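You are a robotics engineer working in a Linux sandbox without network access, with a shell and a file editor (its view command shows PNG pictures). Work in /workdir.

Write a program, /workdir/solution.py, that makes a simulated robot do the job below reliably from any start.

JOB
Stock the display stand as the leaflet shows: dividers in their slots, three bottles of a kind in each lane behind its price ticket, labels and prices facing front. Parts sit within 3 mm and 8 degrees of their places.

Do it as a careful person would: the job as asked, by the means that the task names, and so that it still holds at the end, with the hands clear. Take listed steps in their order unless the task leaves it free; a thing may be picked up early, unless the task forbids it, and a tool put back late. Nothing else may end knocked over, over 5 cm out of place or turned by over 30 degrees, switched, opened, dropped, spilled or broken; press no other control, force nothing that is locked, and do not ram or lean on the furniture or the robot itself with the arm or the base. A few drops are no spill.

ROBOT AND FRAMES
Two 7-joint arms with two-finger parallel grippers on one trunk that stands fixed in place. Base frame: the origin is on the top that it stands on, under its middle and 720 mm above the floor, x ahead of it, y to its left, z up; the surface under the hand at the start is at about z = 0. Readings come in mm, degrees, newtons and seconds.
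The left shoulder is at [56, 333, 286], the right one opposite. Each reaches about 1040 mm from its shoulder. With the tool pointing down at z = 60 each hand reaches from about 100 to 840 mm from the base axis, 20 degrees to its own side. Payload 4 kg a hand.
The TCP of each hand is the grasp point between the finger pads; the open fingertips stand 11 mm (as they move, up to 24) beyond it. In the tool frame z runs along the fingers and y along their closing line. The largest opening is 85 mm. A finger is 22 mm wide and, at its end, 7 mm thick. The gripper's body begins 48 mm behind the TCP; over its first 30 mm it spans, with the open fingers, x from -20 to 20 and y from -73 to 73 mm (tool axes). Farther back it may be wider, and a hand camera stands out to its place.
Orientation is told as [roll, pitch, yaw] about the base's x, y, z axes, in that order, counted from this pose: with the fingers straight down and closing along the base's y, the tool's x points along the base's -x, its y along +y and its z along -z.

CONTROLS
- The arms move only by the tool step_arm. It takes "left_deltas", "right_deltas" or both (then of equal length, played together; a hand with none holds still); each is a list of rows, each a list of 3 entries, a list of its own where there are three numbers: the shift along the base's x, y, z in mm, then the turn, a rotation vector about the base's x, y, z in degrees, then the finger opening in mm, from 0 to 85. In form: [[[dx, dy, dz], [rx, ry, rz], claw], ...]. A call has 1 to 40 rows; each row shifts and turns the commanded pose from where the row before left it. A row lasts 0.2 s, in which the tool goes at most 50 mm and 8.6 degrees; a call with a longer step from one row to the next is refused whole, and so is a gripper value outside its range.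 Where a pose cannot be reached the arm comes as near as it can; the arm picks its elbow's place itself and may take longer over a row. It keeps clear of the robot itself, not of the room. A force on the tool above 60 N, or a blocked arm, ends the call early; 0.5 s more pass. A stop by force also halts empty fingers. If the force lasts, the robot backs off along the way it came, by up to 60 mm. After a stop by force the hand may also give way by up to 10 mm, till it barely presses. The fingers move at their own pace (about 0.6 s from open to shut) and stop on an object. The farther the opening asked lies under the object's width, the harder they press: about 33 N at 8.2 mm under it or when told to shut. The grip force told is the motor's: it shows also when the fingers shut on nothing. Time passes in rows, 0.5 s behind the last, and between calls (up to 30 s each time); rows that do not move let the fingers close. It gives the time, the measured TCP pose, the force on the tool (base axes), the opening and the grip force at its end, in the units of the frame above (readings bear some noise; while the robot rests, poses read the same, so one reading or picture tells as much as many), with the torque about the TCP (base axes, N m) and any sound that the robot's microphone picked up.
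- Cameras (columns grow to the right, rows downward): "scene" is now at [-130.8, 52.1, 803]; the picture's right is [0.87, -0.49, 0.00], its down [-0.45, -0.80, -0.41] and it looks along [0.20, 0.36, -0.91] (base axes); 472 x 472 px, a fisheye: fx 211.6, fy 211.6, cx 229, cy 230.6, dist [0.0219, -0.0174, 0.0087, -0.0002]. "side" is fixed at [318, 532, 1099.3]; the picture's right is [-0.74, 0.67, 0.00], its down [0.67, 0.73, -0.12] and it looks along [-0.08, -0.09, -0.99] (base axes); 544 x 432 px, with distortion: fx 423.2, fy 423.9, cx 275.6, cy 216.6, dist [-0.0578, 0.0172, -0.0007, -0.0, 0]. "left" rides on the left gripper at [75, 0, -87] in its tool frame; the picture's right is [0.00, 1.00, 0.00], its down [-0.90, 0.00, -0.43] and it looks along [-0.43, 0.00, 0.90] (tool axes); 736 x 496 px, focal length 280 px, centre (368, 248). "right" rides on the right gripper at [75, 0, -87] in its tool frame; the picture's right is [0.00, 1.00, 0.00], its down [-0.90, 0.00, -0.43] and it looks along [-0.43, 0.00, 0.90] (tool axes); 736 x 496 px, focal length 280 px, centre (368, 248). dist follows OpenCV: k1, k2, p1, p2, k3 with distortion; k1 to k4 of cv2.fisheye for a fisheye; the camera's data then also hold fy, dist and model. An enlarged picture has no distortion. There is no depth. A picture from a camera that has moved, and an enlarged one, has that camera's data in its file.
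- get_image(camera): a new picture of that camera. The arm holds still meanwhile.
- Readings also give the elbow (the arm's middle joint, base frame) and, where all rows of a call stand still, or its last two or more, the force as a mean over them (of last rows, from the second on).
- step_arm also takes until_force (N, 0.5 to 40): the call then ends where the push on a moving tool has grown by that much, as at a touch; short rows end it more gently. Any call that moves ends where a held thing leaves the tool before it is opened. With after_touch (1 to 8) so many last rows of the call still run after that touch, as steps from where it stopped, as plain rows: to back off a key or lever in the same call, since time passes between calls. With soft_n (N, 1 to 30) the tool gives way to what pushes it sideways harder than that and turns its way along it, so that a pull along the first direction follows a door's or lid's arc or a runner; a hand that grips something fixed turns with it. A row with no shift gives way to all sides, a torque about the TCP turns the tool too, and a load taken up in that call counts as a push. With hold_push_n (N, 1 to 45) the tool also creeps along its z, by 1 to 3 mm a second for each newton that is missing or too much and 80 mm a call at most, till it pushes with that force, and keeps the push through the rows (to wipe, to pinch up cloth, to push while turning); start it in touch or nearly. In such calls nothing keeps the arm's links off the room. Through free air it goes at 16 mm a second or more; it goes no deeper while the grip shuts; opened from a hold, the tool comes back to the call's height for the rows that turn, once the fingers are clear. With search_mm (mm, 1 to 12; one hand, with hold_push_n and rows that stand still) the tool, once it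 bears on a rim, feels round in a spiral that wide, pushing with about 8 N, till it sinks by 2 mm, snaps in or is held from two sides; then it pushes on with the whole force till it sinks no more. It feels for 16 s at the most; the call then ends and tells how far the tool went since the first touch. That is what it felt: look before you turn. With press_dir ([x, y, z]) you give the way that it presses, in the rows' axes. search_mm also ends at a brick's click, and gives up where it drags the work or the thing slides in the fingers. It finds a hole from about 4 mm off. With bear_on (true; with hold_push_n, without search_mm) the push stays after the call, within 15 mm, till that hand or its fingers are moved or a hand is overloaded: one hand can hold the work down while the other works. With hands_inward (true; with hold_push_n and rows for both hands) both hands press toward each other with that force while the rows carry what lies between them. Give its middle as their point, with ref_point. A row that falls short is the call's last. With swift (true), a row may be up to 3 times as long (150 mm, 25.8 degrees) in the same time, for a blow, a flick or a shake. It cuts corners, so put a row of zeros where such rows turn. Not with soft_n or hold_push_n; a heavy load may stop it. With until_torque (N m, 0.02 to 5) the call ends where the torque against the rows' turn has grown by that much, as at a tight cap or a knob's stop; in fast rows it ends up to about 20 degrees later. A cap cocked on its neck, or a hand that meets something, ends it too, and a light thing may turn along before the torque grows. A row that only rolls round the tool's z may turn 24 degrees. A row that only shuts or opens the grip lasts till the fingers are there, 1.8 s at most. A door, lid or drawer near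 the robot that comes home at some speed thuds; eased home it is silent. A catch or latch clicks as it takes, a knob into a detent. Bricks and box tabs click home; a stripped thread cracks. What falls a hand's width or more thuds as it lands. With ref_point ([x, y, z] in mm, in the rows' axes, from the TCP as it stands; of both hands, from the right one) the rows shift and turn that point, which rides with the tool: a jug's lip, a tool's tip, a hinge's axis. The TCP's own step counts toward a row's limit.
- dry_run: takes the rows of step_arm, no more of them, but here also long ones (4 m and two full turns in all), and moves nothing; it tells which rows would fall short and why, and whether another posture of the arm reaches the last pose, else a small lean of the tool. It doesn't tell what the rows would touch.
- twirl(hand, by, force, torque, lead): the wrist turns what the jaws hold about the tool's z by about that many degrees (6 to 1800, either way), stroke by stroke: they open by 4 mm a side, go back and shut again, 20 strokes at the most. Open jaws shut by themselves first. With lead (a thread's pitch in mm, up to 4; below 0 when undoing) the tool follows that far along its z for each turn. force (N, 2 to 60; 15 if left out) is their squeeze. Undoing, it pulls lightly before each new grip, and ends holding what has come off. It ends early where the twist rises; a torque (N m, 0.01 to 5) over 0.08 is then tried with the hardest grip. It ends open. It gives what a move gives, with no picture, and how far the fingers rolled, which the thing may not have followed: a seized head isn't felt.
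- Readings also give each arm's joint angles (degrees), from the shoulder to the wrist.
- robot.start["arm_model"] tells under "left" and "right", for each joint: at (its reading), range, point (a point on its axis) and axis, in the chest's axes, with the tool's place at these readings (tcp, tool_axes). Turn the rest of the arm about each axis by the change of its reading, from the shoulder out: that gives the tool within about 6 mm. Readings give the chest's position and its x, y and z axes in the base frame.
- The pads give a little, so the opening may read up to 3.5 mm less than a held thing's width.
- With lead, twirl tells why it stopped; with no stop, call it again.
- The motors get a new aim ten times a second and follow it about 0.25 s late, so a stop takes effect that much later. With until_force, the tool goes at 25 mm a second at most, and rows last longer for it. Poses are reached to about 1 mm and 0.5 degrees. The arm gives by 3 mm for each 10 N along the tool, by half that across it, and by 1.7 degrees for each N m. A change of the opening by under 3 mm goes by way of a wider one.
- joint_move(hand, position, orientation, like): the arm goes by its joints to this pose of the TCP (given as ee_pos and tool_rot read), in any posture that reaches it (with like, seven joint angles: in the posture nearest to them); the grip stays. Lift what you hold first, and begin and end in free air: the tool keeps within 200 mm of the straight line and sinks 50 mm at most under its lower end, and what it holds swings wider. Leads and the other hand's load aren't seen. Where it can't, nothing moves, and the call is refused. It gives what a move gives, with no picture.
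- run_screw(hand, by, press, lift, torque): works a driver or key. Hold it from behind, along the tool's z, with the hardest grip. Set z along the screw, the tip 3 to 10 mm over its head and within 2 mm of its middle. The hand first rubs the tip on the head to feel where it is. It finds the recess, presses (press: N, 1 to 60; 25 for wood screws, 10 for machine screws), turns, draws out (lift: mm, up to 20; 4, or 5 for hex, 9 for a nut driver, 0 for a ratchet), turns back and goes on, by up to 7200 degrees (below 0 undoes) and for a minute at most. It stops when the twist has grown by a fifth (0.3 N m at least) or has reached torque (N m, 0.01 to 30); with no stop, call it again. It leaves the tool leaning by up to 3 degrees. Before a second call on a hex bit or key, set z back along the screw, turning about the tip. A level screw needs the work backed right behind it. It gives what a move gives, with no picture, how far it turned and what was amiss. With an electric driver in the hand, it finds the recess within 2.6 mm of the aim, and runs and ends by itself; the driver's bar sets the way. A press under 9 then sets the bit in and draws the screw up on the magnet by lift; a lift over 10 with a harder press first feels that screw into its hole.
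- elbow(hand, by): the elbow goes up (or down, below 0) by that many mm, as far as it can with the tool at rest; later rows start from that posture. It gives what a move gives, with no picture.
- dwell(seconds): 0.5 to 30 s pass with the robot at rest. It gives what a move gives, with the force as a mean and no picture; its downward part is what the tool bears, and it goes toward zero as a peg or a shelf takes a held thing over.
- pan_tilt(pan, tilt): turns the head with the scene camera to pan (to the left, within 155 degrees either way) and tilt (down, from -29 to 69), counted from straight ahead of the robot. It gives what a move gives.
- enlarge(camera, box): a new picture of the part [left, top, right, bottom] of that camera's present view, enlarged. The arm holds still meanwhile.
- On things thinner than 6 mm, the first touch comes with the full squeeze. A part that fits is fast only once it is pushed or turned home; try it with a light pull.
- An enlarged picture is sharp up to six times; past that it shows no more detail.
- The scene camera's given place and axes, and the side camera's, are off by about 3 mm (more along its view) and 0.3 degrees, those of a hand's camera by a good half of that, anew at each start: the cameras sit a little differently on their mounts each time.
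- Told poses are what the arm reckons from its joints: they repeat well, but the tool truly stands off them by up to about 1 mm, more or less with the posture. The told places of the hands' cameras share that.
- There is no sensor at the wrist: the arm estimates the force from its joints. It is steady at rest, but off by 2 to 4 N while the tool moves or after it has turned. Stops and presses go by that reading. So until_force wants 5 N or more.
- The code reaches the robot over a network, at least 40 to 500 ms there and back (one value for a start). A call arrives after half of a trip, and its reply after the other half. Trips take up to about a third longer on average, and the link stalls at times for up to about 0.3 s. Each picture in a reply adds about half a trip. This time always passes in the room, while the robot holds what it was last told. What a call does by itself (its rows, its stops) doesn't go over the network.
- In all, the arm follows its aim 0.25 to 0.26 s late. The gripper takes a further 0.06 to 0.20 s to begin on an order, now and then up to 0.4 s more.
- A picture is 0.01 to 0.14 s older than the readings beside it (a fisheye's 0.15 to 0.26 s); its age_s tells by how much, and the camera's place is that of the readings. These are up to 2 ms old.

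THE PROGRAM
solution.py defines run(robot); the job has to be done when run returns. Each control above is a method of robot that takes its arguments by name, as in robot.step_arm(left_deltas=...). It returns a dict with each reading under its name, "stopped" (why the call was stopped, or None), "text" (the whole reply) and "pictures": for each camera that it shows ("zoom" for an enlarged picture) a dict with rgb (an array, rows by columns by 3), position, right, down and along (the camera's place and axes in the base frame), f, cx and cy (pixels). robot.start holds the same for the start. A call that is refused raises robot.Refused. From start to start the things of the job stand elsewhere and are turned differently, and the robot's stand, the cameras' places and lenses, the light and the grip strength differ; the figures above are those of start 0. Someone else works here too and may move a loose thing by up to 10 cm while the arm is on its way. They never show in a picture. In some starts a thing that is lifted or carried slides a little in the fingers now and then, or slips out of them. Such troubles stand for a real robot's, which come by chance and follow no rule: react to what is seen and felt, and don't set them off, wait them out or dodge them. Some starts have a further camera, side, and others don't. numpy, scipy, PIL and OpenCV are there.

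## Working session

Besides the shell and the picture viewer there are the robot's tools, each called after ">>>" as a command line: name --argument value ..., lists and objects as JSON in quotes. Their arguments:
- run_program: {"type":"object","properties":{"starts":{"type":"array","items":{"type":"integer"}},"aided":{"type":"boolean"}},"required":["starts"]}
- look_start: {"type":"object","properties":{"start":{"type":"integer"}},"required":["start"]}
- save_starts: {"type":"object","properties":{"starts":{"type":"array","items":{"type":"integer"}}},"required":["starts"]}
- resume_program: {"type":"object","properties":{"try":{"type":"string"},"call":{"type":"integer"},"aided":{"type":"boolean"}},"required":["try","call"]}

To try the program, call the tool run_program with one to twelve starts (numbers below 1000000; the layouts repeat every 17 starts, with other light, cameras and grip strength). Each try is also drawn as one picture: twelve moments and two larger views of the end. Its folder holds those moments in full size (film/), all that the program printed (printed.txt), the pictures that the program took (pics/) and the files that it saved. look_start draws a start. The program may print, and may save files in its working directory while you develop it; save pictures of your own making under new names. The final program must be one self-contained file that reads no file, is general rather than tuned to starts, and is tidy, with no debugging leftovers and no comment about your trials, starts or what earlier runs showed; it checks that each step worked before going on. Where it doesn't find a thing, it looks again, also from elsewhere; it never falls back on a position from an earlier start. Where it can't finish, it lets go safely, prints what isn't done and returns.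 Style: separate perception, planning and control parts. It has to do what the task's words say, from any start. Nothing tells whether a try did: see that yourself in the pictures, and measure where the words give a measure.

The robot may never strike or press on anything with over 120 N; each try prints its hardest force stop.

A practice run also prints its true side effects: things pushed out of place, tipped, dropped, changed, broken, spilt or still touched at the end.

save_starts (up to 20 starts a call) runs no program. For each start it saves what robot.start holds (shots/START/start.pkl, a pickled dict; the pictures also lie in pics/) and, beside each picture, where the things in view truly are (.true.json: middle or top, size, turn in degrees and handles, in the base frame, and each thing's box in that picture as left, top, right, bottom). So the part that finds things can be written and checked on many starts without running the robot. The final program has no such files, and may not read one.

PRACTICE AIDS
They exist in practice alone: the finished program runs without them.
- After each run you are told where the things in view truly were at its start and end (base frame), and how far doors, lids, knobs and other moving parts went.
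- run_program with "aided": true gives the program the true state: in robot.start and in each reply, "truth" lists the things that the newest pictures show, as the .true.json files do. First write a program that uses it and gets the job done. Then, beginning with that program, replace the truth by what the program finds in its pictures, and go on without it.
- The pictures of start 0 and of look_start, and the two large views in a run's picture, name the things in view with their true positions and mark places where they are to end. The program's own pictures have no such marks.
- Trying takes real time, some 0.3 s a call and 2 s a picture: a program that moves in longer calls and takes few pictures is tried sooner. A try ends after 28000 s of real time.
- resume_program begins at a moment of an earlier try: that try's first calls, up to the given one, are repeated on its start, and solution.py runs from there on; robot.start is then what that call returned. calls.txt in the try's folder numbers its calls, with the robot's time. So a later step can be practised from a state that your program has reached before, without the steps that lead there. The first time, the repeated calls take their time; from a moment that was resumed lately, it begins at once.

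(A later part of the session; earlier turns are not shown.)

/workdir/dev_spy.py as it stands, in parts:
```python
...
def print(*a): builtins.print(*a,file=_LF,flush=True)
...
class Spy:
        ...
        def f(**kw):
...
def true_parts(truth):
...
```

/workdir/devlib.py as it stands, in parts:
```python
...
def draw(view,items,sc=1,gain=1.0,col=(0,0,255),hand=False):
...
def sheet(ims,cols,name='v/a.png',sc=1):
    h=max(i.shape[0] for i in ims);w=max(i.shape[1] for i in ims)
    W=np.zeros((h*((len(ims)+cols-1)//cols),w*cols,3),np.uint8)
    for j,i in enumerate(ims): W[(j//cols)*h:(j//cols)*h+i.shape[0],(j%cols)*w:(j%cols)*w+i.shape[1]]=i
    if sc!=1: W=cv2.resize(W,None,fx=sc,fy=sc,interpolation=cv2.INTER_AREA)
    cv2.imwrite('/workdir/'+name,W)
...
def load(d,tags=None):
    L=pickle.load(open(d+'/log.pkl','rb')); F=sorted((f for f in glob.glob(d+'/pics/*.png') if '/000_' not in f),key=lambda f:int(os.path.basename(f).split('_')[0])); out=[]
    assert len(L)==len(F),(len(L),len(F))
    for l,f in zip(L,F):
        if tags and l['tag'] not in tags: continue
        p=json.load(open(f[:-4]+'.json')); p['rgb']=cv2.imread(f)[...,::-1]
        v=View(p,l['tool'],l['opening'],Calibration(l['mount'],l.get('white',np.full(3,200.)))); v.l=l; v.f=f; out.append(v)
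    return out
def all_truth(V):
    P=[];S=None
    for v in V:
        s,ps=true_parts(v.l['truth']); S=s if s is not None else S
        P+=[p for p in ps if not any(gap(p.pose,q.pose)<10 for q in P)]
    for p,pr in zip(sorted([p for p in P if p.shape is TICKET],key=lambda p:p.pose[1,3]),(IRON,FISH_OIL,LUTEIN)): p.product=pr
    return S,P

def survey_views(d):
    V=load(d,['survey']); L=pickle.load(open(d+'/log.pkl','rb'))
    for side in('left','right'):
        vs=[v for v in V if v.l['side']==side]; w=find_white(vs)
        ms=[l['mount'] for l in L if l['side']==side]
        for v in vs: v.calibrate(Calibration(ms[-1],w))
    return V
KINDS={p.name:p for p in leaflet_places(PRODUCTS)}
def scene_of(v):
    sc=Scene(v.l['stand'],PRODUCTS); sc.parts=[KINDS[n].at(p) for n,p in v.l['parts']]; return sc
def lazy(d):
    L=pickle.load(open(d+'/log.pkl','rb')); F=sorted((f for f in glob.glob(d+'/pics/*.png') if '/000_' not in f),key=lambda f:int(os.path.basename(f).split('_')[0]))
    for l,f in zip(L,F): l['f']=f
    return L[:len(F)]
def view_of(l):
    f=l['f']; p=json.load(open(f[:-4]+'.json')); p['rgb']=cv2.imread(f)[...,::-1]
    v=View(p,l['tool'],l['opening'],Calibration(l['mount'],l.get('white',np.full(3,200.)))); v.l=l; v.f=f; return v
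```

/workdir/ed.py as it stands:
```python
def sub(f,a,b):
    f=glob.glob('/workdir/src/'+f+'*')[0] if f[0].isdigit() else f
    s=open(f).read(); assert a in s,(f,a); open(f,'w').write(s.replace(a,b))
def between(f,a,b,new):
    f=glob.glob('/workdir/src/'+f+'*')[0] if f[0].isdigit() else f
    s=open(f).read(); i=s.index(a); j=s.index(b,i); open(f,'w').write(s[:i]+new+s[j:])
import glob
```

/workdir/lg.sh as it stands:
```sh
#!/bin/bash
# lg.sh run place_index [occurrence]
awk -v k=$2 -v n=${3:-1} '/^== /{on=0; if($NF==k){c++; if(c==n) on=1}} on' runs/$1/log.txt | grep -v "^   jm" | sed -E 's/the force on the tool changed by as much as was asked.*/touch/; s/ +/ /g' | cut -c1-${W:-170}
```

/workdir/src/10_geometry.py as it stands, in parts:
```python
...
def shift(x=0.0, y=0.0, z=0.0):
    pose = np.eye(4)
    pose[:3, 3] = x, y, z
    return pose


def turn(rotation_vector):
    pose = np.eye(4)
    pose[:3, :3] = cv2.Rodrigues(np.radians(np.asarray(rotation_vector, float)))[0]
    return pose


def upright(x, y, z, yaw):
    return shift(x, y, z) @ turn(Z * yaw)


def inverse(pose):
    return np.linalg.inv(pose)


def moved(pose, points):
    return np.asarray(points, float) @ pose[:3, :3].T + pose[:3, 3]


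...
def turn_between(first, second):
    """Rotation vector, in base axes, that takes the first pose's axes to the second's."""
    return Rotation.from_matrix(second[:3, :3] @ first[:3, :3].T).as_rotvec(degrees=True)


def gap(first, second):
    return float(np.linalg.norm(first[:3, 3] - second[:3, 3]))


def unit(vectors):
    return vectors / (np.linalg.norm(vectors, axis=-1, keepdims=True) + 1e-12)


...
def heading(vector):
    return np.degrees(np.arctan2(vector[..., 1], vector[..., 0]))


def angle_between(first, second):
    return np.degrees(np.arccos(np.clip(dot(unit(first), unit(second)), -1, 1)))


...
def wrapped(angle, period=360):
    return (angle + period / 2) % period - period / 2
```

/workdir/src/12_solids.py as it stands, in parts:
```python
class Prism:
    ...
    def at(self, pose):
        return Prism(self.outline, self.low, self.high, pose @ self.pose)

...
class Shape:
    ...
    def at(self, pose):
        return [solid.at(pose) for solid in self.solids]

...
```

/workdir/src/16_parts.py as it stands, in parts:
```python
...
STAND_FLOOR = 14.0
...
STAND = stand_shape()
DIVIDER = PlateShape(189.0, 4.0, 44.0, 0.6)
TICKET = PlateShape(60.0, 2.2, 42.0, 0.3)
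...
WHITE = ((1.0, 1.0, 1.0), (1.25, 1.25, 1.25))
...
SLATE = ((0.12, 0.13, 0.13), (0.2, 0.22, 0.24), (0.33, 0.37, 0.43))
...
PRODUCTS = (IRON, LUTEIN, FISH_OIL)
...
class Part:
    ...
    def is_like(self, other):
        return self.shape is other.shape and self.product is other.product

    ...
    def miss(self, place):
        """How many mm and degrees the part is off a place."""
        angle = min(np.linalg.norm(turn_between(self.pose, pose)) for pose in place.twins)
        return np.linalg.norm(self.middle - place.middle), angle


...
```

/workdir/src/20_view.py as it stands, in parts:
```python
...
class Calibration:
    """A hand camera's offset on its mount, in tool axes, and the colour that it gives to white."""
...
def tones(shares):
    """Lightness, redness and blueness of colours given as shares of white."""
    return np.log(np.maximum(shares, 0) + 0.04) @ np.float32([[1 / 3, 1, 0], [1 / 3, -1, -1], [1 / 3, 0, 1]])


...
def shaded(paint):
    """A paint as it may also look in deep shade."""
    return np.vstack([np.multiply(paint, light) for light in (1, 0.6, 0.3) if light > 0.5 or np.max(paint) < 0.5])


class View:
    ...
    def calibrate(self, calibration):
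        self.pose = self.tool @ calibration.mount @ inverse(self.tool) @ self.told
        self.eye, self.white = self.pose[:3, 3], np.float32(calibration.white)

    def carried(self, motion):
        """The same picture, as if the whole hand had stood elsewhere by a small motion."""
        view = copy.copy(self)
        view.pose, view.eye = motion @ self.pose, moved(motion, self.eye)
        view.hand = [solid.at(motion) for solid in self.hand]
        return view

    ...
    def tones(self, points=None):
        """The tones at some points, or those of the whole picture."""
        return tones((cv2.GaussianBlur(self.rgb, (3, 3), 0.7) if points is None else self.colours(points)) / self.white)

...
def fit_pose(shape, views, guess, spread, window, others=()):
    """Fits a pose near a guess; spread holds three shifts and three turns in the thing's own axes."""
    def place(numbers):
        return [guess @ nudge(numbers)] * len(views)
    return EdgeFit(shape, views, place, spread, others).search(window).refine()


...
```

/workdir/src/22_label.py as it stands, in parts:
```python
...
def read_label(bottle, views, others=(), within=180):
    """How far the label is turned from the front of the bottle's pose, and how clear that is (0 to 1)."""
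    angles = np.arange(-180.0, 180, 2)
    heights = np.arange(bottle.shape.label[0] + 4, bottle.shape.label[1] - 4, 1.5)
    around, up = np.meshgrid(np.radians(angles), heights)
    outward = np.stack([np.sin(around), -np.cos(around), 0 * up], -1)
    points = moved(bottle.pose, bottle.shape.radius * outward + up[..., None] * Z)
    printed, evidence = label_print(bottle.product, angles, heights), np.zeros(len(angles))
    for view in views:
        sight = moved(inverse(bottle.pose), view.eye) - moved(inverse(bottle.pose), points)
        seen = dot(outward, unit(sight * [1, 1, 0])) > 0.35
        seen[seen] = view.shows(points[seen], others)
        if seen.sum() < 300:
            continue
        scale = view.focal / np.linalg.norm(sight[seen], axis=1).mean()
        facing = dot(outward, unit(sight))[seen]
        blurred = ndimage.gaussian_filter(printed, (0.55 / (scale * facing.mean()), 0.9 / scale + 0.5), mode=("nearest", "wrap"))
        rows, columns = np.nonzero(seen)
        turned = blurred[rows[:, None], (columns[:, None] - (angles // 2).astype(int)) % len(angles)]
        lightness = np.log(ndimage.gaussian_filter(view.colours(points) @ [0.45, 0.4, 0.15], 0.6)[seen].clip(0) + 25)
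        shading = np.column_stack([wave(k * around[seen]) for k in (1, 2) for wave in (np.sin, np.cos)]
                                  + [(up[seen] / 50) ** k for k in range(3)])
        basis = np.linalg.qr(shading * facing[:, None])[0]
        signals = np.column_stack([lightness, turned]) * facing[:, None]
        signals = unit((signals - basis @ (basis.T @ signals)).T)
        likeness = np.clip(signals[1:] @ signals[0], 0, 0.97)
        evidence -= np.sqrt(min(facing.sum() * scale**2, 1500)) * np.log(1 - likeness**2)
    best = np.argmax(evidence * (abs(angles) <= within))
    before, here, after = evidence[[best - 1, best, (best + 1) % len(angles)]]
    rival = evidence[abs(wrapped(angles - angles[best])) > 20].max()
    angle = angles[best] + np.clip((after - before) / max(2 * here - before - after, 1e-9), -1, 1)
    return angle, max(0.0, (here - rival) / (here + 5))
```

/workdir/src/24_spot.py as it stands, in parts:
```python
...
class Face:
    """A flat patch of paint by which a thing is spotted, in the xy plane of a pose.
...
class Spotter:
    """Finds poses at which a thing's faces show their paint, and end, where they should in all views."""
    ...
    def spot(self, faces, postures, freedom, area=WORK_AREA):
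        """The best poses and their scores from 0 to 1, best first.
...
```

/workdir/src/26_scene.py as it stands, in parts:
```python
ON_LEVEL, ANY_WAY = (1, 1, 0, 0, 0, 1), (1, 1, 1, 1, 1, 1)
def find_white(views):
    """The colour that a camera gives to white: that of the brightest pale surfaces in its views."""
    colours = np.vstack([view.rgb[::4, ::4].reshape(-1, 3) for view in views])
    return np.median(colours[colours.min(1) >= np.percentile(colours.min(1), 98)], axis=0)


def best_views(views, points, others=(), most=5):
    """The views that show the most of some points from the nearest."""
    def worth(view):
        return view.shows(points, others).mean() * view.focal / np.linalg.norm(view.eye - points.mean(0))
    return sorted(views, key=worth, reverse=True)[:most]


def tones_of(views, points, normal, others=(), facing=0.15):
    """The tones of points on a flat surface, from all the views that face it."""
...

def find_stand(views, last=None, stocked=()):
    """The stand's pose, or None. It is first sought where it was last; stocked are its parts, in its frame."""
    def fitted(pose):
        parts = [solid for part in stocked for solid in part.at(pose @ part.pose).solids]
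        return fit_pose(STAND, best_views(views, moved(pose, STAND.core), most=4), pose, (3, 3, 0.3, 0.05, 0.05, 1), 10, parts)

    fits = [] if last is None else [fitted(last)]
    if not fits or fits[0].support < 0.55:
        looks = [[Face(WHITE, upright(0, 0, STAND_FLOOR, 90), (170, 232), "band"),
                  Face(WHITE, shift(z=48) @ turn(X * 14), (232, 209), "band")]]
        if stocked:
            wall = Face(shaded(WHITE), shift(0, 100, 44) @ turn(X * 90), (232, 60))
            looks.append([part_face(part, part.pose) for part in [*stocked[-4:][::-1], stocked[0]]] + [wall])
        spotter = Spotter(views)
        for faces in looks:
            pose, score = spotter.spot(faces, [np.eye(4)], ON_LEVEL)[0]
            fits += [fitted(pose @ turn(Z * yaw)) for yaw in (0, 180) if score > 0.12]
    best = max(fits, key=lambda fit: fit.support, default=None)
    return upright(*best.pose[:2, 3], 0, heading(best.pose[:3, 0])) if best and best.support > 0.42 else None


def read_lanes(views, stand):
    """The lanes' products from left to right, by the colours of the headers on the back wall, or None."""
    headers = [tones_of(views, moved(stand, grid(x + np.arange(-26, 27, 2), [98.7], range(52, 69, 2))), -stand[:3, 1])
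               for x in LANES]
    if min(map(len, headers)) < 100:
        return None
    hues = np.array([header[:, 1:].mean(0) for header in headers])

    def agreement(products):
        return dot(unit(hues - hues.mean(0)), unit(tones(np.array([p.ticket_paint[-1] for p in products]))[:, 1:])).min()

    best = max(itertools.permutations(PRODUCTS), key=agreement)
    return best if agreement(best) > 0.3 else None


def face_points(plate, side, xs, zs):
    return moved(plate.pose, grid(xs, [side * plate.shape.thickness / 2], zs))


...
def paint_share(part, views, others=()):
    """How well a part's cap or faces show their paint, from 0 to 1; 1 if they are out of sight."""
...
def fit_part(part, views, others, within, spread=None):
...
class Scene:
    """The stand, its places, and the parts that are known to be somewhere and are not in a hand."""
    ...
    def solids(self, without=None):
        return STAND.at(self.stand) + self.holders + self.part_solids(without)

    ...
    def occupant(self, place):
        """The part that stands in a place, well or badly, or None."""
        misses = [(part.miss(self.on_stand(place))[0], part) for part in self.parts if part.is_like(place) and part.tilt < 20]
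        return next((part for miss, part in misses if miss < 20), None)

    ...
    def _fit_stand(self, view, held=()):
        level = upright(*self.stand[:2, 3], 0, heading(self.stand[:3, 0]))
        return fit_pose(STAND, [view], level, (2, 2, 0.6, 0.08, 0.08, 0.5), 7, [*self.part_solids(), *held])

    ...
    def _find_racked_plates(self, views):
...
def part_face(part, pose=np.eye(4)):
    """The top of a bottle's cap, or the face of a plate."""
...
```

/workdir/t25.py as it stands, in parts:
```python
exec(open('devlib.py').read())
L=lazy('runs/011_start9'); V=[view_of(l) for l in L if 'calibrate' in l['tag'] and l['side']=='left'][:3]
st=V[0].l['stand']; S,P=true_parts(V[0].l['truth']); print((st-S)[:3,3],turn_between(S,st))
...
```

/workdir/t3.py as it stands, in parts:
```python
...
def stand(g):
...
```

View /workdir/v/a.png

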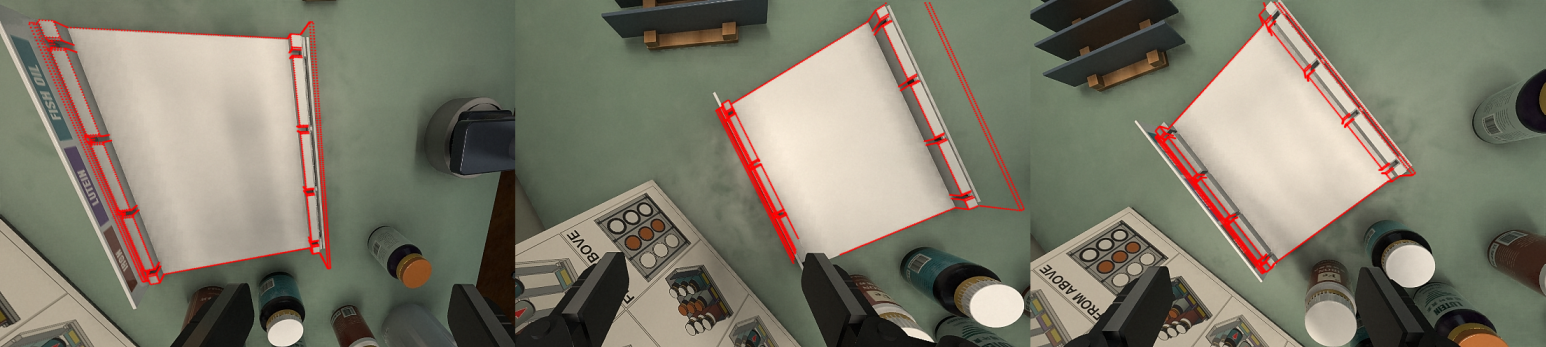

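```bash
cd /workdir && cat > e1.py <<'EOF'
exec(open('ed.py').read())
between('26','def find_stand(','def read_lanes(','''def find_stand(views, last=None, stocked=()):
    """The stand's pose, or None. It is first sought where it was last; stocked are its parts, in its frame."""
    def fitted(pose):
        parts = [solid for part in stocked for solid in part.at(pose @ part.pose).solids]
        fits = [fit_pose(STAND, [view], pose, (3.5, 3.5, 3, 0.2, 0.2, 1), 12, parts)
                for view in best_views(views, moved(pose, STAND.core), most=4)]
        x, y, *_, yaw = np.median([fit.numbers for fit in fits], axis=0)
        return np.median([fit.support for fit in fits]), upright(*moved(pose, (x, y, 0))[:2], 0, heading(pose[:3, 0]) + yaw)

    found = [(0.0, None) if last is None else fitted(last)]
    if found[0][0] < 0.75:
        looks = [[Face(WHITE, upright(0, 0, STAND_FLOOR, 90), (170, 232), "band"),
                  Face(WHITE, shift(z=48) @ turn(X * 14), (232, 209), "band")]]
        if stocked:
            wall = Face(shaded(WHITE), shift(0, 100, 44) @ turn(X * 90), (232, 60))
            looks.append([part_face(part, part.pose) for part in [*stocked[-4:][::-1], stocked[0]]] + [wall])
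        spotter = Spotter(views)
        for faces in looks:
            pose, score = spotter.spot(faces, [np.eye(4)], ON_LEVEL)[0]
            found += [fitted(fitted(pose @ turn(Z * yaw))[1]) for yaw in (0, 180) if score > 0.12]
    support, pose = max(found, key=lambda pair: pair[0])
    return pose if support > 0.65 else None


''')
EOF
python3 e1.py
cat > t26.py <<'EOF'
exec(open('devlib.py').read())
src=open('src/26_scene.py').read(); i=src.index('def find_stand'); j=src.index('def read_lanes')
exec(src[i:j].replace('    support, pose = max','    print("    ",[round(f[0],2) for f in found],end=" ")\n    support, pose = max'))
for d in sys.argv[1:]:
    L=lazy(d); groups=[[l for l in g] for k,g in itertools.groupby(L,key=lambda l:l['tag']) if k=='survey']
    for g in groups[:3]:
        V=[view_of(l) for l in g[:16]]; S,P=all_truth(V); stocked=[]
        if g[0].get('stand') is None or '11_start9' in d:
            for s in('left','right'):
                vs=[v for v in V if v.l['side']==s]; w=find_white(vs)
                for v in vs: v.calibrate(Calibration(np.eye(4),w))
        else: sc=scene_of(V[0]); stocked=[p for p in sc.places if sc.occupant(p)]
        for last in ([None,S,S@shift(68,0,0),S@shift(8,9,0)] if stocked else [None]):
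            t0=time.time(); st=find_stand(V,last,stocked); print(d[5:],len(stocked),None if st is None else ((st-S)[:2,3].round(1),turn_between(S,st)[2].round(1)),'%.0fs'%(time.time()-t0))
        if '11_start9' in d: break
EOF
(python3 t26.py runs/011_start9 runs/011_start0 runs/011_start1 runs/011_start7 > o1.txt &  python3 t26.py runs/007_start* runs/011_start13 > o2.txt; wait); cat o1.txt o2.txt | sed -E 's/np.float64//g; s/ +/ /g'
```

```text
 [0.0, (0.92), (0.78)] 011_start9 0 (array([-0.5, -0.6]), (0.2)) 4s
 [0.0, (0.88), (0.74)] 011_start0 0 (array([-0.1, 0.6]), (0.2)) 4s
 [0.0, (0.5), (0.43), (0.89), (0.71)] 011_start0 5 (array([-0.6, 0.8]), (0.2)) 14s
 [(0.87)] 011_start0 5 (array([-0.6, 0.6]), (0.2)) 0s
 [(0.54), (0.5), (0.43), (0.89), (0.71)] 011_start0 5 (array([-0.6, 0.8]), (0.2)) 14s
 [(0.82)] 011_start0 5 (array([-0.8, -7.1]), (0.2)) 0s
 [0.0, (0.85), (0.61)] 011_start1 0 (array([ 0.4, -0.1]), (0.2)) 4s
 [0.0, (0.39), (0.33), (0.88), (0.67)] 011_start1 7 (array([ 0.8, -0.1]), (0.3)) 15s
 [(0.9)] 011_start1 7 (array([ 1.3, -0.3]), (0.2)) 0s
 [(0.59), (0.39), (0.33), (0.88), (0.67)] 011_start1 7 (array([ 0.8, -0.1]), (0.3)) 15s
 [(0.84)] 011_start1 7 (array([0.8, 0.2]), (0.3)) 0s
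 [0.0, (0.41), (0.45), (0.89), (0.47)] 011_start1 10 (array([ 1.2, -0.4]), (0.2)) 14s
 [(0.9)] 011_start1 10 (array([ 1.3, -0.5]), (0.2)) 0s
 [(0.55), (0.41), (0.45), (0.89), (0.47)] 011_start1 10 (array([ 1.2, -0.4]), (0.2)) 13s
 [(0.8)] 011_start1 10 (array([ 0.5, -0.3]), (0.2)) 0s
 [0.0, (0.92), (0.73)] 011_start7 0 (array([-0.6, 0. ]), (-0.1)) 4s
 [0.0, (0.92), (0.73)] 011_start7 0 (array([-0.6, 0.1]), (-0.0)) 3s
 [0.0, (0.39), (0.41), (0.92), (0.7)] 011_start7 15 (array([-0.6, 0.3]), (-0.0)) 13s
 [(0.92)] 011_start7 15 (array([-0.6, 0.3]), (-0.1)) 0s
 [(0.54), (0.39), (0.41), (0.92), (0.7)] 011_start7 15 (array([-0.6, 0.3]), (-0.0)) 12s
 [(0.81)] 011_start7 15 (array([-1.2, -6. ]), (-0.1)) 0sTraceback (most recent call last):
  File "/workdir/t26.py", line 10, in <module>
    vs=[v for v in V if v.l['side']==s]; w=find_white(vs)
                                           ~~~~~~~~~~^^^^
  File "/workdir/src/26_scene.py", line 6, in find_white
    colours = np.vstack([view.rgb[::4, ::4].reshape(-1, 3) for view in views])
    return _nx.concatenate(arrs, 0, dtype=dtype, casting=casting)
           ~~~~~~~~~~~~~~~^^^^^^^^^^^^^^^^^^^^^^^^^^^^^^^^^^^^^^^
ValueError: need at least one array to concatenate
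```

```bash
cd /workdir && cat > e1.py <<'EOF'
exec(open('ed.py').read())
between('26','''    found = [(0.0, None) if last''','def read_lanes(','''    looks = [[Face(WHITE, upright(0, 0, STAND_FLOOR, 90), (170, 232), "band"),
              Face(WHITE, shift(z=48) @ turn(X * 14), (232, 209), "band")]]
    if stocked:
        wall = Face(shaded(WHITE), shift(0, 100, 44) @ turn(X * 90), (232, 60))
        looks.append([part_face(part, part.pose) for part in [*stocked[-4:][::-1], stocked[0]]] + [wall])
    spotter = Spotter(views)
    spotted = [spotter.spot(faces, [np.eye(4)], ON_LEVEL)[0][0] for faces in looks]
    guesses = [pose @ turn(Z * yaw) for pose in spotted for yaw in (0, 180)] + ([] if last is None else [last])
    support, pose = max((fitted(fitted(pose)[1]) for pose in guesses), key=lambda pair: pair[0])
    return pose if support > 0.65 else None


''')
sub('26',"""The stand's pose, or None. It is first sought where it was last; stocked are its parts, in its frame.""","""The stand's pose, or None. It is also sought where it was last; stocked are its parts, in its frame.""")
EOF
python3 e1.py; ./lg.sh 011_start7 0 | head -8;  ./lg.sh 011_start7 0 2 | head -8; ./lg.sh 011_start13 11 | head; cat > t25.py <<'EOF'
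exec(open('devlib.py').read())
L=lazy('runs/011_start7'); V=[view_of(l) for l in L if l['tag'] in('examine','take') and l['n']<75]
sc=scene_of(V[0]); S,P=true_parts(V[0].l['truth'])
for p in sc.parts:
    if p.shape is DIVIDER: q=min(P,key=lambda q:gap(q.pose,p.pose)); print(p.middle,moved(inverse(q.pose),p.pose[:3,3]))
sheet([draw(v,[(p.shape,p.pose) for p in scene_of(v).parts if p.shape is DIVIDER],gain=1.5) for v in V],2)
EOF
python3 t25.py
```

```text
== [59 121s cpu28] divider 0
 can_take True right divider [-27. 4. 91.] g133 w4 lean90 regrasp twist 3.3
 measure False divider 1 [0. 0. 0.] sup 0.44 terr [-394.9 -27.2 60.8] yaw 13 tilt 87/0
Setback: the divider is not where it was
survey [103 251s cpu32]
surveyed [103 251s cpu54] []
== [103 251s cpu54] divider 0
 can_take True left divider [367. 31. 30.] g22 w4 lean0 direct twist 6.6
 measure True divider 1 [-0. 1.1 -0.4] sup 0.76 terr [-0.6 1.3 -0.3] yaw -0 tilt 0/0
 measure True divider 2 [-0.1 -0.7 0.5] sup 0.66 terr [-0.7 0.6 0.2] yaw 0 tilt 0/0
 in hand [ 0. -0.2 0. -0.3 -0. -0. ] sup 0.83 w 4.0 terr [ 1.1 0. -0.3] yaw -0 tilt 0/0
 end -1.4
 stand [ 0.6 0.2 -0.1 -0. 0. -0. ] sup 0.89 n1288
 in hand [ 0. 0.1 0. 0.1 -0. 0.1] sup 0.95 w 4.0 terr [-0.6 0.2 -0.3] yaw 0 tilt 0/0
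== [405 716s cpu50] lutein bottle 11
 can_take True left lutein bottle [327. 440. 51.] g75 w41 lean15 direct twist 2.9
 measure False lutein bottle 1 [0. 0. 0.] sup 0.14 terr [ 40.4 -38.1 -0.2] yaw 0 tilt 0/0
Setback: the lutein bottle is not where it was
survey [446 815s cpu51]
 measure False iron bottle 3 [0. 0. 0.] sup 0.32 terr [ 3.9 16.1 -0.5] yaw 0 tilt 0/0
INSPECT [455 826s cpu53] False 0.0/0 0.0/0 0.0/0 0.0/0 0.0/0 0.0/0 0.0/0 1.1/1 1.7/1 2.4/0 - - - - - - 
 true 0.2/0 1.1/0 1.1/0 1.2/0 2.4/1 1.2/1 1.5/0 1.2/1 - 2.2/0 15.1/0 - - - - -
surveyed [455 826s cpu61] []
[390.85  99.34  29.8 ] [-1.2  -0.01 -0.2 ]
[402.62 133.96  30.07] [-0.67  0.78  0.07]
[379.06  64.7   29.78] [-0.79 -0.62 -0.22]
[-26.88   3.81  90.78] [  11.63 -193.61   81.67]
```

View /workdir/v/a.png

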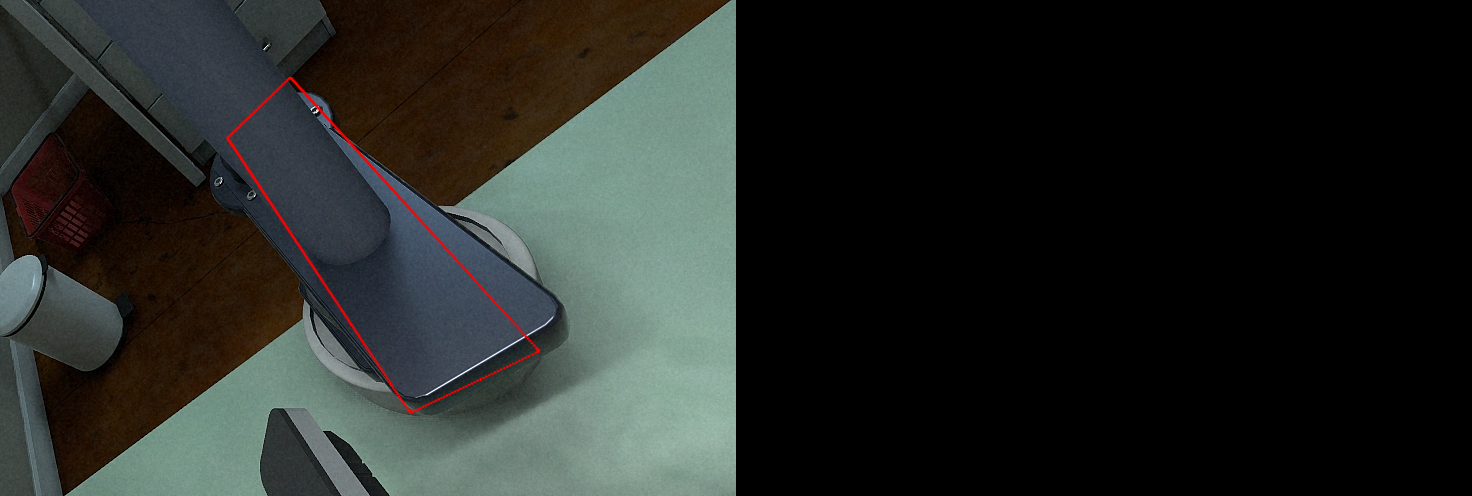

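```bash
cd /workdir && cat >> devlib.py <<'EOF'

def surveys(d):
    """(views, scene before) for each survey of a run, calibrated"""
    L=lazy(d); out=[]
    for k,g in itertools.groupby(L,key=lambda l:l['tag']):
        if k!='survey': continue
        g=list(g); V=[view_of(l) for l in g[:16]]
        for s in('left','right'):
            vs=[v for v in V if v.l['side']==s]; ms=[l['mount'] for l in L if l['side']==s]
            if vs:
                w=find_white(vs)
                for v in vs: v.calibrate(Calibration(ms[-1],w if g[0].get('stand') is None else v.l['white']))
        yield V
EOF
cat > t25.py <<'EOF'
exec(open('devlib.py').read())
V=next(surveys('runs/011_start7')); S,P=all_truth(V); sc=Scene(S,PRODUCTS)
_m=measure
def measure(part,views,others,within,spread=None):
    q=min(P,key=lambda q:gap(q.pose,part.pose)); a=moved(inverse(q.pose),part.pose[:3,3]); f=fit_part(part,views,others,within); r=_m(part,views,others,within); print(part.name,q.middle,a,r,f.support,paint_share(part.at(f.pose),views,others)); return r
_a=Scene._admit_best
def ab(s,found,views,least):
    for q in P:
        c=[(round(sc_,2),round(p.miss(q)[0],1)) for sc_,p in found if p.is_like(q) and p.miss(q)[0]<25]
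        if c: print('  ',q.name,q.middle,np.array(c[:3]).tolist())
    _a(s,found,views,least)
Scene._admit_best=ab
sc._find_racked_plates(V); print('again'); sc._find_racked_plates(V)
EOF
python3 t25.py
```

```text
   divider [403. 133.  30.] [[0.36, 2.9], [0.35, 2.6], [0.35, 1.7]]
   divider [392.  99.  30.] [[0.34, 3.6], [0.34, 3.0], [0.34, 1.2]]
   divider [380.  65.  30.] [[0.34, 1.6], [0.33, 0.8], [0.33, 3.4]]
   divider [368.  31.  30.] [[0.33, 0.3], [0.33, 0.9], [0.32, 2.0]]
divider [403. 133.  30.] [-2.62 -1.32  0.  ] True 0.9351894380308602 1.0
divider [392.  99.  30.] [-3.55 -0.28  0.  ] True 0.942261046558834 1.0
divider [380.  65.  30.] [-1.59 -0.28 -0.  ] True 0.7823309429951527 1.0
divider [368.  31.  30.] [-0.29 -0.08  0.  ] False 0.8706304498462206 0.1942804737316911
   iron ticket [150.  56.  29.] [[0.47, 0.7], [0.46, 1.0], [0.46, 1.9]]
iron ticket [150.  56.  29.] [-0.63 -0.33 -0.  ] True 0.6713250134826597 0.6112583232541768
   lutein ticket [ 94. 223.  29.] [[0.4, 0.7], [0.4, 1.5], [0.39, 1.4]]
lutein ticket [ 94. 223.  29.] [0.67 0.1  0.  ] True 0.7025573738869645 0.7268804011516844
   fish oil ticket [122. 139.  29.] [[0.41, 1.6], [0.41, 1.6], [0.41, 1.9]]
fish oil ticket [122. 139.  29.] [-1.16  1.05  0.  ] True 0.6540030354944543 0.5946984038919567
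again
   divider [380.  65.  30.] [[0.19, 14.7]]
   divider [368.  31.  30.] [[0.32, 1.0], [0.31, 1.6], [0.31, 0.8]]
divider [368.  31.  30.] [-0.01  1.05  0.  ] False 0.871815328713231 0.19442351088177498
```

```bash
cd /workdir && cat > t25.py <<'EOF'
exec(open('devlib.py').read())
R=collections.defaultdict(list)
for d in sorted(glob.glob('runs/007_start*')+glob.glob('runs/009_start*')+glob.glob('runs/011_start*')):
    if '11_start9' in d: continue
    V=survey_views(d) if '007' in d else next(surveys(d)); S,P=all_truth(V); sc=Scene(S,PRODUCTS); sc.parts=P
    for p in P:
        if p.shape is TICKET and p.product is None: continue
        o=sc.solids(p); vs=best_views(V,moved(p.pose,p.shape.core),o); s=paint_share(p,vs,o); R[p.name].append(s)
        if s<.4 and not p.is_bottle:
            xs=np.linspace(-.4,.4,9)*p.shape.length
            seen=np.vstack([tones_of(vs,face_points(p,side,xs,(14,22,30)),side*p.pose[:3,1],o,.3) for side in(-1,1)]); print(d,p.name,round(s,2),len(seen),np.median(seen,0))
for k,v in R.items(): print(k,np.sort(v)[:8])
print(tones(np.float32(shaded(SLATE))))
EOF
python3 t25.py
```

```text
runs/007_start2 divider 0.34 45 [-1.62  0.1  -0.13]
runs/007_start6 fish oil ticket 0.35 27 [-1.27 -0.13 -0.1 ]
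runs/007_start7 divider 0.38 54 [-1.75  0.12 -0.14]
runs/011_start13 divider 0.25 16 [-1.68  0.16 -0.16]
runs/011_start7 divider 0.18 24 [-1.49  0.16 -0.19]
divider [0.18 0.25 0.34 0.38 0.4  0.4  0.42 0.43]
iron ticket [0.58 0.68 0.75 0.78 0.8  0.81 0.81 0.82]
lutein ticket [0.59 0.66 0.66 0.74 0.75 0.76 0.76 0.76]
fish oil ticket [0.35 0.44 0.63 0.74 0.76 0.79 0.83 0.83]
lutein bottle [0.67 0.68 0.68 0.7  0.71 0.71 0.72 0.75]
iron bottle [0.78 0.8  0.81 0.81 0.82 0.83 0.83 0.85]
fish oil bottle [0.74 0.76 0.77 0.8  0.81 0.84 0.85 0.85]
[[-1.79 -0.06  0.  ]
 [-1.35 -0.08  0.07]
 [-0.88 -0.1   0.14]
 [-2.15 -0.05  0.  ]
 [-1.76 -0.07  0.07]
 [-1.33 -0.1   0.13]
 [-2.55 -0.04  0.  ]
 [-2.25 -0.06  0.06]
 [-1.88 -0.08  0.11]]
```

```bash
cd /workdir && cat > t27.py <<'EOF'
exec(open('devlib.py').read())
# collect label cases: (tag, files/log entries, part name, pose(true yaw), other parts)
cases=[]
for d in sorted(glob.glob('runs/011_start*')):
    if 'start9' in d: continue
    L=lazy(d)
    for k,g in itertools.groupby(L,key=lambda l:l['tag']):
        g=list(g)
        if not(k.endswith('inspect') or k=='examine'): continue
        V=[view_of(l) for l in g[:3]]; sc=scene_of(V[0]); S,P=all_truth(V[::-1])
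        if k=='examine':
            ax=unit(V[0].pose[:3,:3]@np.r_[(V[0].size/2-V[0].centre)/V[0].focal,1]); ps=[min(sc.parts,key=lambda p:angle_between(p.middle-V[0].eye,ax))]; mot=[np.eye(4)]*len(V)
        else:
            fits=[sc._fit_stand(v) for v in V]; mot=[sc.stand@inverse(f.pose) for f in fits]; V=[v.carried(m) for v,m in zip(V,mot)]; ps=[sc.occupant(p) for p in sc.places if sc.occupant(p)]
        for p in ps:
            if not p.is_bottle: continue
            q=min(P,key=lambda q:gap(q.pose,p.pose))
            if gap(q.pose,p.pose)>8 or not measure(p,V,sc.solids(p),10): continue
            cases.append(dict(k=k,d=d,g=g[:3],mot=mot,name=p.name,pose=upright(*p.pose[:3,3],heading(q.pose[:3,0])),stand=sc.stand,others=[(o.name,o.pose) for o in sc.parts if o is not p]))
pickle.dump(cases,open('labels.pkl','wb')); print(len(cases))
EOF
python3 t27.py
cat > t28.py <<'EOF'
exec(open('devlib.py').read())
src=open('src/22_label.py').read()
exec(src.replace('    return angle, max','    global X_; X_=(here,rival,INFO,best)\n    return angle, max').replace('    for view in views:','    INFO=[]\n    for view in views:').replace('        evidence -=','        INFO.append((seen.sum(),likeness))\n        evidence -='))
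rows=[]
for c in pickle.load(open('labels.pkl','rb')):
    V=[view_of(l).carried(m) for l,m in zip(c['g'],c['mot'])]; p=KINDS[c['name']].at(c['pose']); o=STAND.at(c['stand'])+[s for n,q in c['others'] for s in KINDS[n].at(q).solids]
    a,cl=read_label(p,V,o); h,r,I,b=X_
    rows.append((h-r,'%s %s %s %s err %.0f cl %.2f here %.0f rival %.0f'%(c['d'][14:],c['g'][0]['n'],c['k'][-7:],c['name'][:4],a,cl,h,r)+' '+' '.join('%d:%.2f'%(n,l[b]) for n,l in I),a,cl,h))
rows.sort()
for r in rows:
    if abs(r[2])>3.5: print(r[1])
good=np.array([(r[0],r[3],r[4]) for r in rows if abs(r[2])<=3.5]); print(len(good),np.percentile(good,[2,10,25,50,75],axis=0))
print([round(r[0]) for r in rows if 'examine' in r[1] and abs(r[2])<4][:30])
EOF
python3 t28.py
```

```text
211
13 614 inspect fish err -19 cl 0.01 here 5 rival 5 884:0.51 419:0.00 947:0.00
0 829 inspect lute err 146 cl 0.01 here 12 rival 12 913:0.60 586:0.03 1688:0.20
4 578 inspect iron err -54 cl 0.01 here 9 rival 9 1971:0.57 550:0.13
7 461 inspect fish err -171 cl 0.02 here 7 rival 7 443:0.58 1322:0.00
0 829 inspect fish err 95 cl 0.04 here 2 rival 2 1288:0.33
13 532 inspect iron err -162 cl 0.04 here 4 rival 4 1496:0.18 734:0.38 701:0.16
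7 532 inspect fish err -62 cl 0.04 here 5 rival 5 491:0.01 1306:0.49
4 493 inspect fish err 13 cl 0.05 here 3 rival 3 390:0.15 694:0.47
13 767 inspect iron err -38 cl 0.03 here 10 rival 9 2110:0.42 781:0.00 651:0.42
13 727 inspect iron err -95 cl 0.04 here 9 rival 8 1672:0.34 769:0.00 658:0.53
0 795 examine fish err -18 cl 0.04 here 8 rival 8 707:0.31 693:0.13 689:0.30
7 383 inspect fish err -67 cl 0.06 here 4 rival 4 1607:0.12 1338:0.41
13 767 inspect fish err -138 cl 0.07 here 3 rival 2 567:0.30 1260:0.24
0 606 inspect fish err -23 cl 0.09 here 2 rival 1 1253:0.37
0 762 inspect fish err 140 cl 0.06 here 6 rival 5 330:0.60 1177:0.00
13 767 inspect fish err 24 cl 0.08 here 4 rival 3 318:0.19 921:0.47
7 608 inspect iron err 152 cl 0.06 here 7 rival 7 1988:0.23 669:0.51
13 684 inspect lute err 8 cl 0.08 here 5 rival 4 1025:0.44 1485:0.08
0 762 inspect iron err -83 cl 0.08 here 9 rival 8 2054:0.50 877:0.20
13 460 examine iron err 85 cl 0.08 here 7 rival 6 2481:0.41 1564:0.00 2161:0.10
13 767 inspect fish err 81 cl 0.08 here 9 rival 7 1581:0.47 1182:0.00
0 569 inspect fish err -27 cl 0.11 here 6 rival 5 361:0.12 1196:0.56
0 655 inspect fish err -31 cl 0.17 here 3 rival 2 1200:0.37
7 532 inspect iron err 74 cl 0.06 here 19 rival 17 1587:0.00 2647:0.23 747:0.74
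7 563 inspect fish err 39 cl 0.14 here 6 rival 4 458:0.00 1316:0.50
13 614 inspect iron err 178 cl 0.09 here 11 rival 10 900:0.86 683:0.38 607:0.00
4 659 inspect iron err -8 cl 0.09 here 13 rival 11 1091:0.18 513:0.00 347:0.80
0 829 inspect iron err -75 cl 0.13 here 8 rival 6 2137:0.42 881:0.26
13 684 inspect fish err 23 cl 0.17 here 5 rival 3 312:0.00 948:0.53
4 746 inspect iron err -115 cl 0.12 here 10 rival 8 1892:0.50 670:0.19
4 504 examine fish err 24 cl 0.09 here 15 rival 13 540:0.44 739:0.19 1103:0.36
4 533 inspect iron err -94 cl 0.13 here 9 rival 7 1360:0.61 590:0.00 345:0.25
13 614 inspect fish err 80 cl 0.11 here 13 rival 11 845:0.36 1547:0.49 663:0.03
7 608 inspect fish err -171 cl 0.18 here 6 rival 4 432:0.55 1260:0.00
13 806 examine lute err -30 cl 0.14 here 9 rival 7 1063:0.00 848:0.46
13 727 inspect iron err -100 cl 0.14 here 10 rival 8 1775:0.00 738:0.36 871:0.49
13 614 inspect iron err -99 cl 0.17 here 8 rival 6 653:0.01 933:0.54
0 524 inspect iron err -18 cl 0.18 here 8 rival 6 1760:0.61
0 762 inspect lute err -50 cl 0.19 here 7 rival 5 983:0.00 553:0.11 1708:0.43
0 829 inspect iron err -44 cl 0.18 here 9 rival 6 2156:0.49 649:0.25
13 684 inspect iron err 85 cl 0.15 here 11 rival 9 1892:0.00 659:0.61 381:0.00
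13 532 inspect iron err -102 cl 0.15 here 12 rival 10 1309:0.35 2671:0.07 1180:0.52
4 578 inspect fish err 95 cl 0.22 here 6 rival 4 1524:0.40 1064:0.20
4 493 inspect iron err 74 cl 0.17 here 10 rival 8 2048:0.00 435:0.28 323:0.73
13 449 inspect iron err -77 cl 0.17 here 11 rival 8 1672:0.69 681:0.00 662:0.20
13 727 inspect fish err -25 cl 0.22 here 8 rival 5 919:0.64
4 746 inspect iron err -49 cl 0.22 here 8 rival 5 2066:0.50 594:0.00
0 829 inspect fish err 142 cl 0.29 here 5 rival 2 422:0.52 962:0.00
13 532 inspect fish err -4 cl 0.21 here 9 rival 6 441:0.58 835:0.53
0 655 inspect iron err 120 cl 0.27 here 7 rival 4 2004:0.48
0 524 inspect fish err -28 cl 0.35 here 4 rival 1 1174:0.44
4 746 inspect fish err 165 cl 0.35 here 7 rival 3 377:0.56
0 606 inspect iron err -144 cl 0.27 here 11 rival 6 2078:0.16 401:0.74
13 727 inspect fish err 145 cl 0.33 here 9 rival 4 390:0.65 512:0.00 983:0.05
13 767 inspect lute err 98 cl 0.34 here 10 rival 5 769:0.61 1761:0.00
7 563 inspect iron err 75 cl 0.18 here 23 rival 18 1485:0.00 2625:0.21 765:0.75
4 613 inspect iron err -6 cl 0.29 here 16 rival 10 1936:0.54 780:0.00 539:0.66
0 762 inspect fish err -30 cl 0.51 here 7 rival 1 1216:0.59
0 569 inspect iron err -137 cl 0.33 here 14 rival 7 1980:0.55 492:0.56
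7 461 inspect iron err -132 cl 0.37 here 12 rival 6 2112:0.61
13 614 inspect fish err -180 cl 0.44 here 10 rival 3 943:0.00 543:0.57 952:0.11
7 574 examine iron err -81 cl 0.29 here 19 rival 12 1773:0.41 1073:0.13 1343:0.50
4 589 examine fish err -17 cl 0.44 here 13 rival 5 1561:0.14 1145:0.52
7 472 examine iron err -76 cl 0.45 here 14 rival 5 1972:0.02 1886:0.43 1901:0.39
7 532 inspect fish err 4 cl 0.50 here 13 rival 4 1613:0.51 1263:0.45
7 563 inspect iron err -140 cl 0.51 here 13 rival 4 1973:0.63 663:0.37 433:0.00
7 769 inspect iron err 75 cl 0.35 here 28 rival 16 640:0.25 1057:0.47 777:0.75
4 659 inspect fish err 177 cl 0.57 here 21 rival 6 437:0.81 1271:0.00
143 [[ 0.67  0.06  3.99]
 [ 2.51  0.18  7.32]
 [ 7.54  0.39 14.02]
 [15.33  0.53 24.73]
 [27.36  0.69 34.33]]
[2, 3, 3, 4, 6, 7, 8, 8, 9, 10, 11, 13, 17, 17, 17, 17, 19, 19, 20, 20, 21, 23, 23, 24, 25, 25, 26, 26, 27, 28]
```

```bash
cd /workdir && cat > t25.py <<'EOF'
exec(open('devlib.py').read())
ims=[]
for d,n in (('7',383),('4',493),('13',532)):
    L=[l for l in lazy('runs/011_start'+d) if l['n']>=n][:3]
    for l in L:
        v=view_of(l); e=moved(inverse(l['stand']),v.eye); print(d,e,wrapped(heading(e)+90),angle_between(e-37*Z,Z)); ims.append(draw(v,[],gain=1.2))
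sheet(ims,3,sc=.75)
EOF
python3 t25.py
```

```text
7 [-133.18   63.69  311.23] -115.55784795147974 28.294710690237338
7 [ -28.05 -194.25  280.66] -8.216077815567985 38.85077818410937
7 [135.45  61.6  312.22] 114.45494036677121 28.39826635497911
4 [-141.69   48.16  314.79] -108.77087630832574 28.312476700995184
4 [ -12.03 -196.54  282.63] -3.5040863005226583 38.71666316693923
4 [135.66  56.28 314.06] 112.53242914529346 27.927592543115022
13 [-105.68   73.27  322.29] -124.73154666937842 24.263611304234747
13 [  23.4  -206.12  269.01] 6.476460303015074 41.79990705582928
13 [112.57  58.11 321.34] 117.30189551721105 24.014972871464135
```

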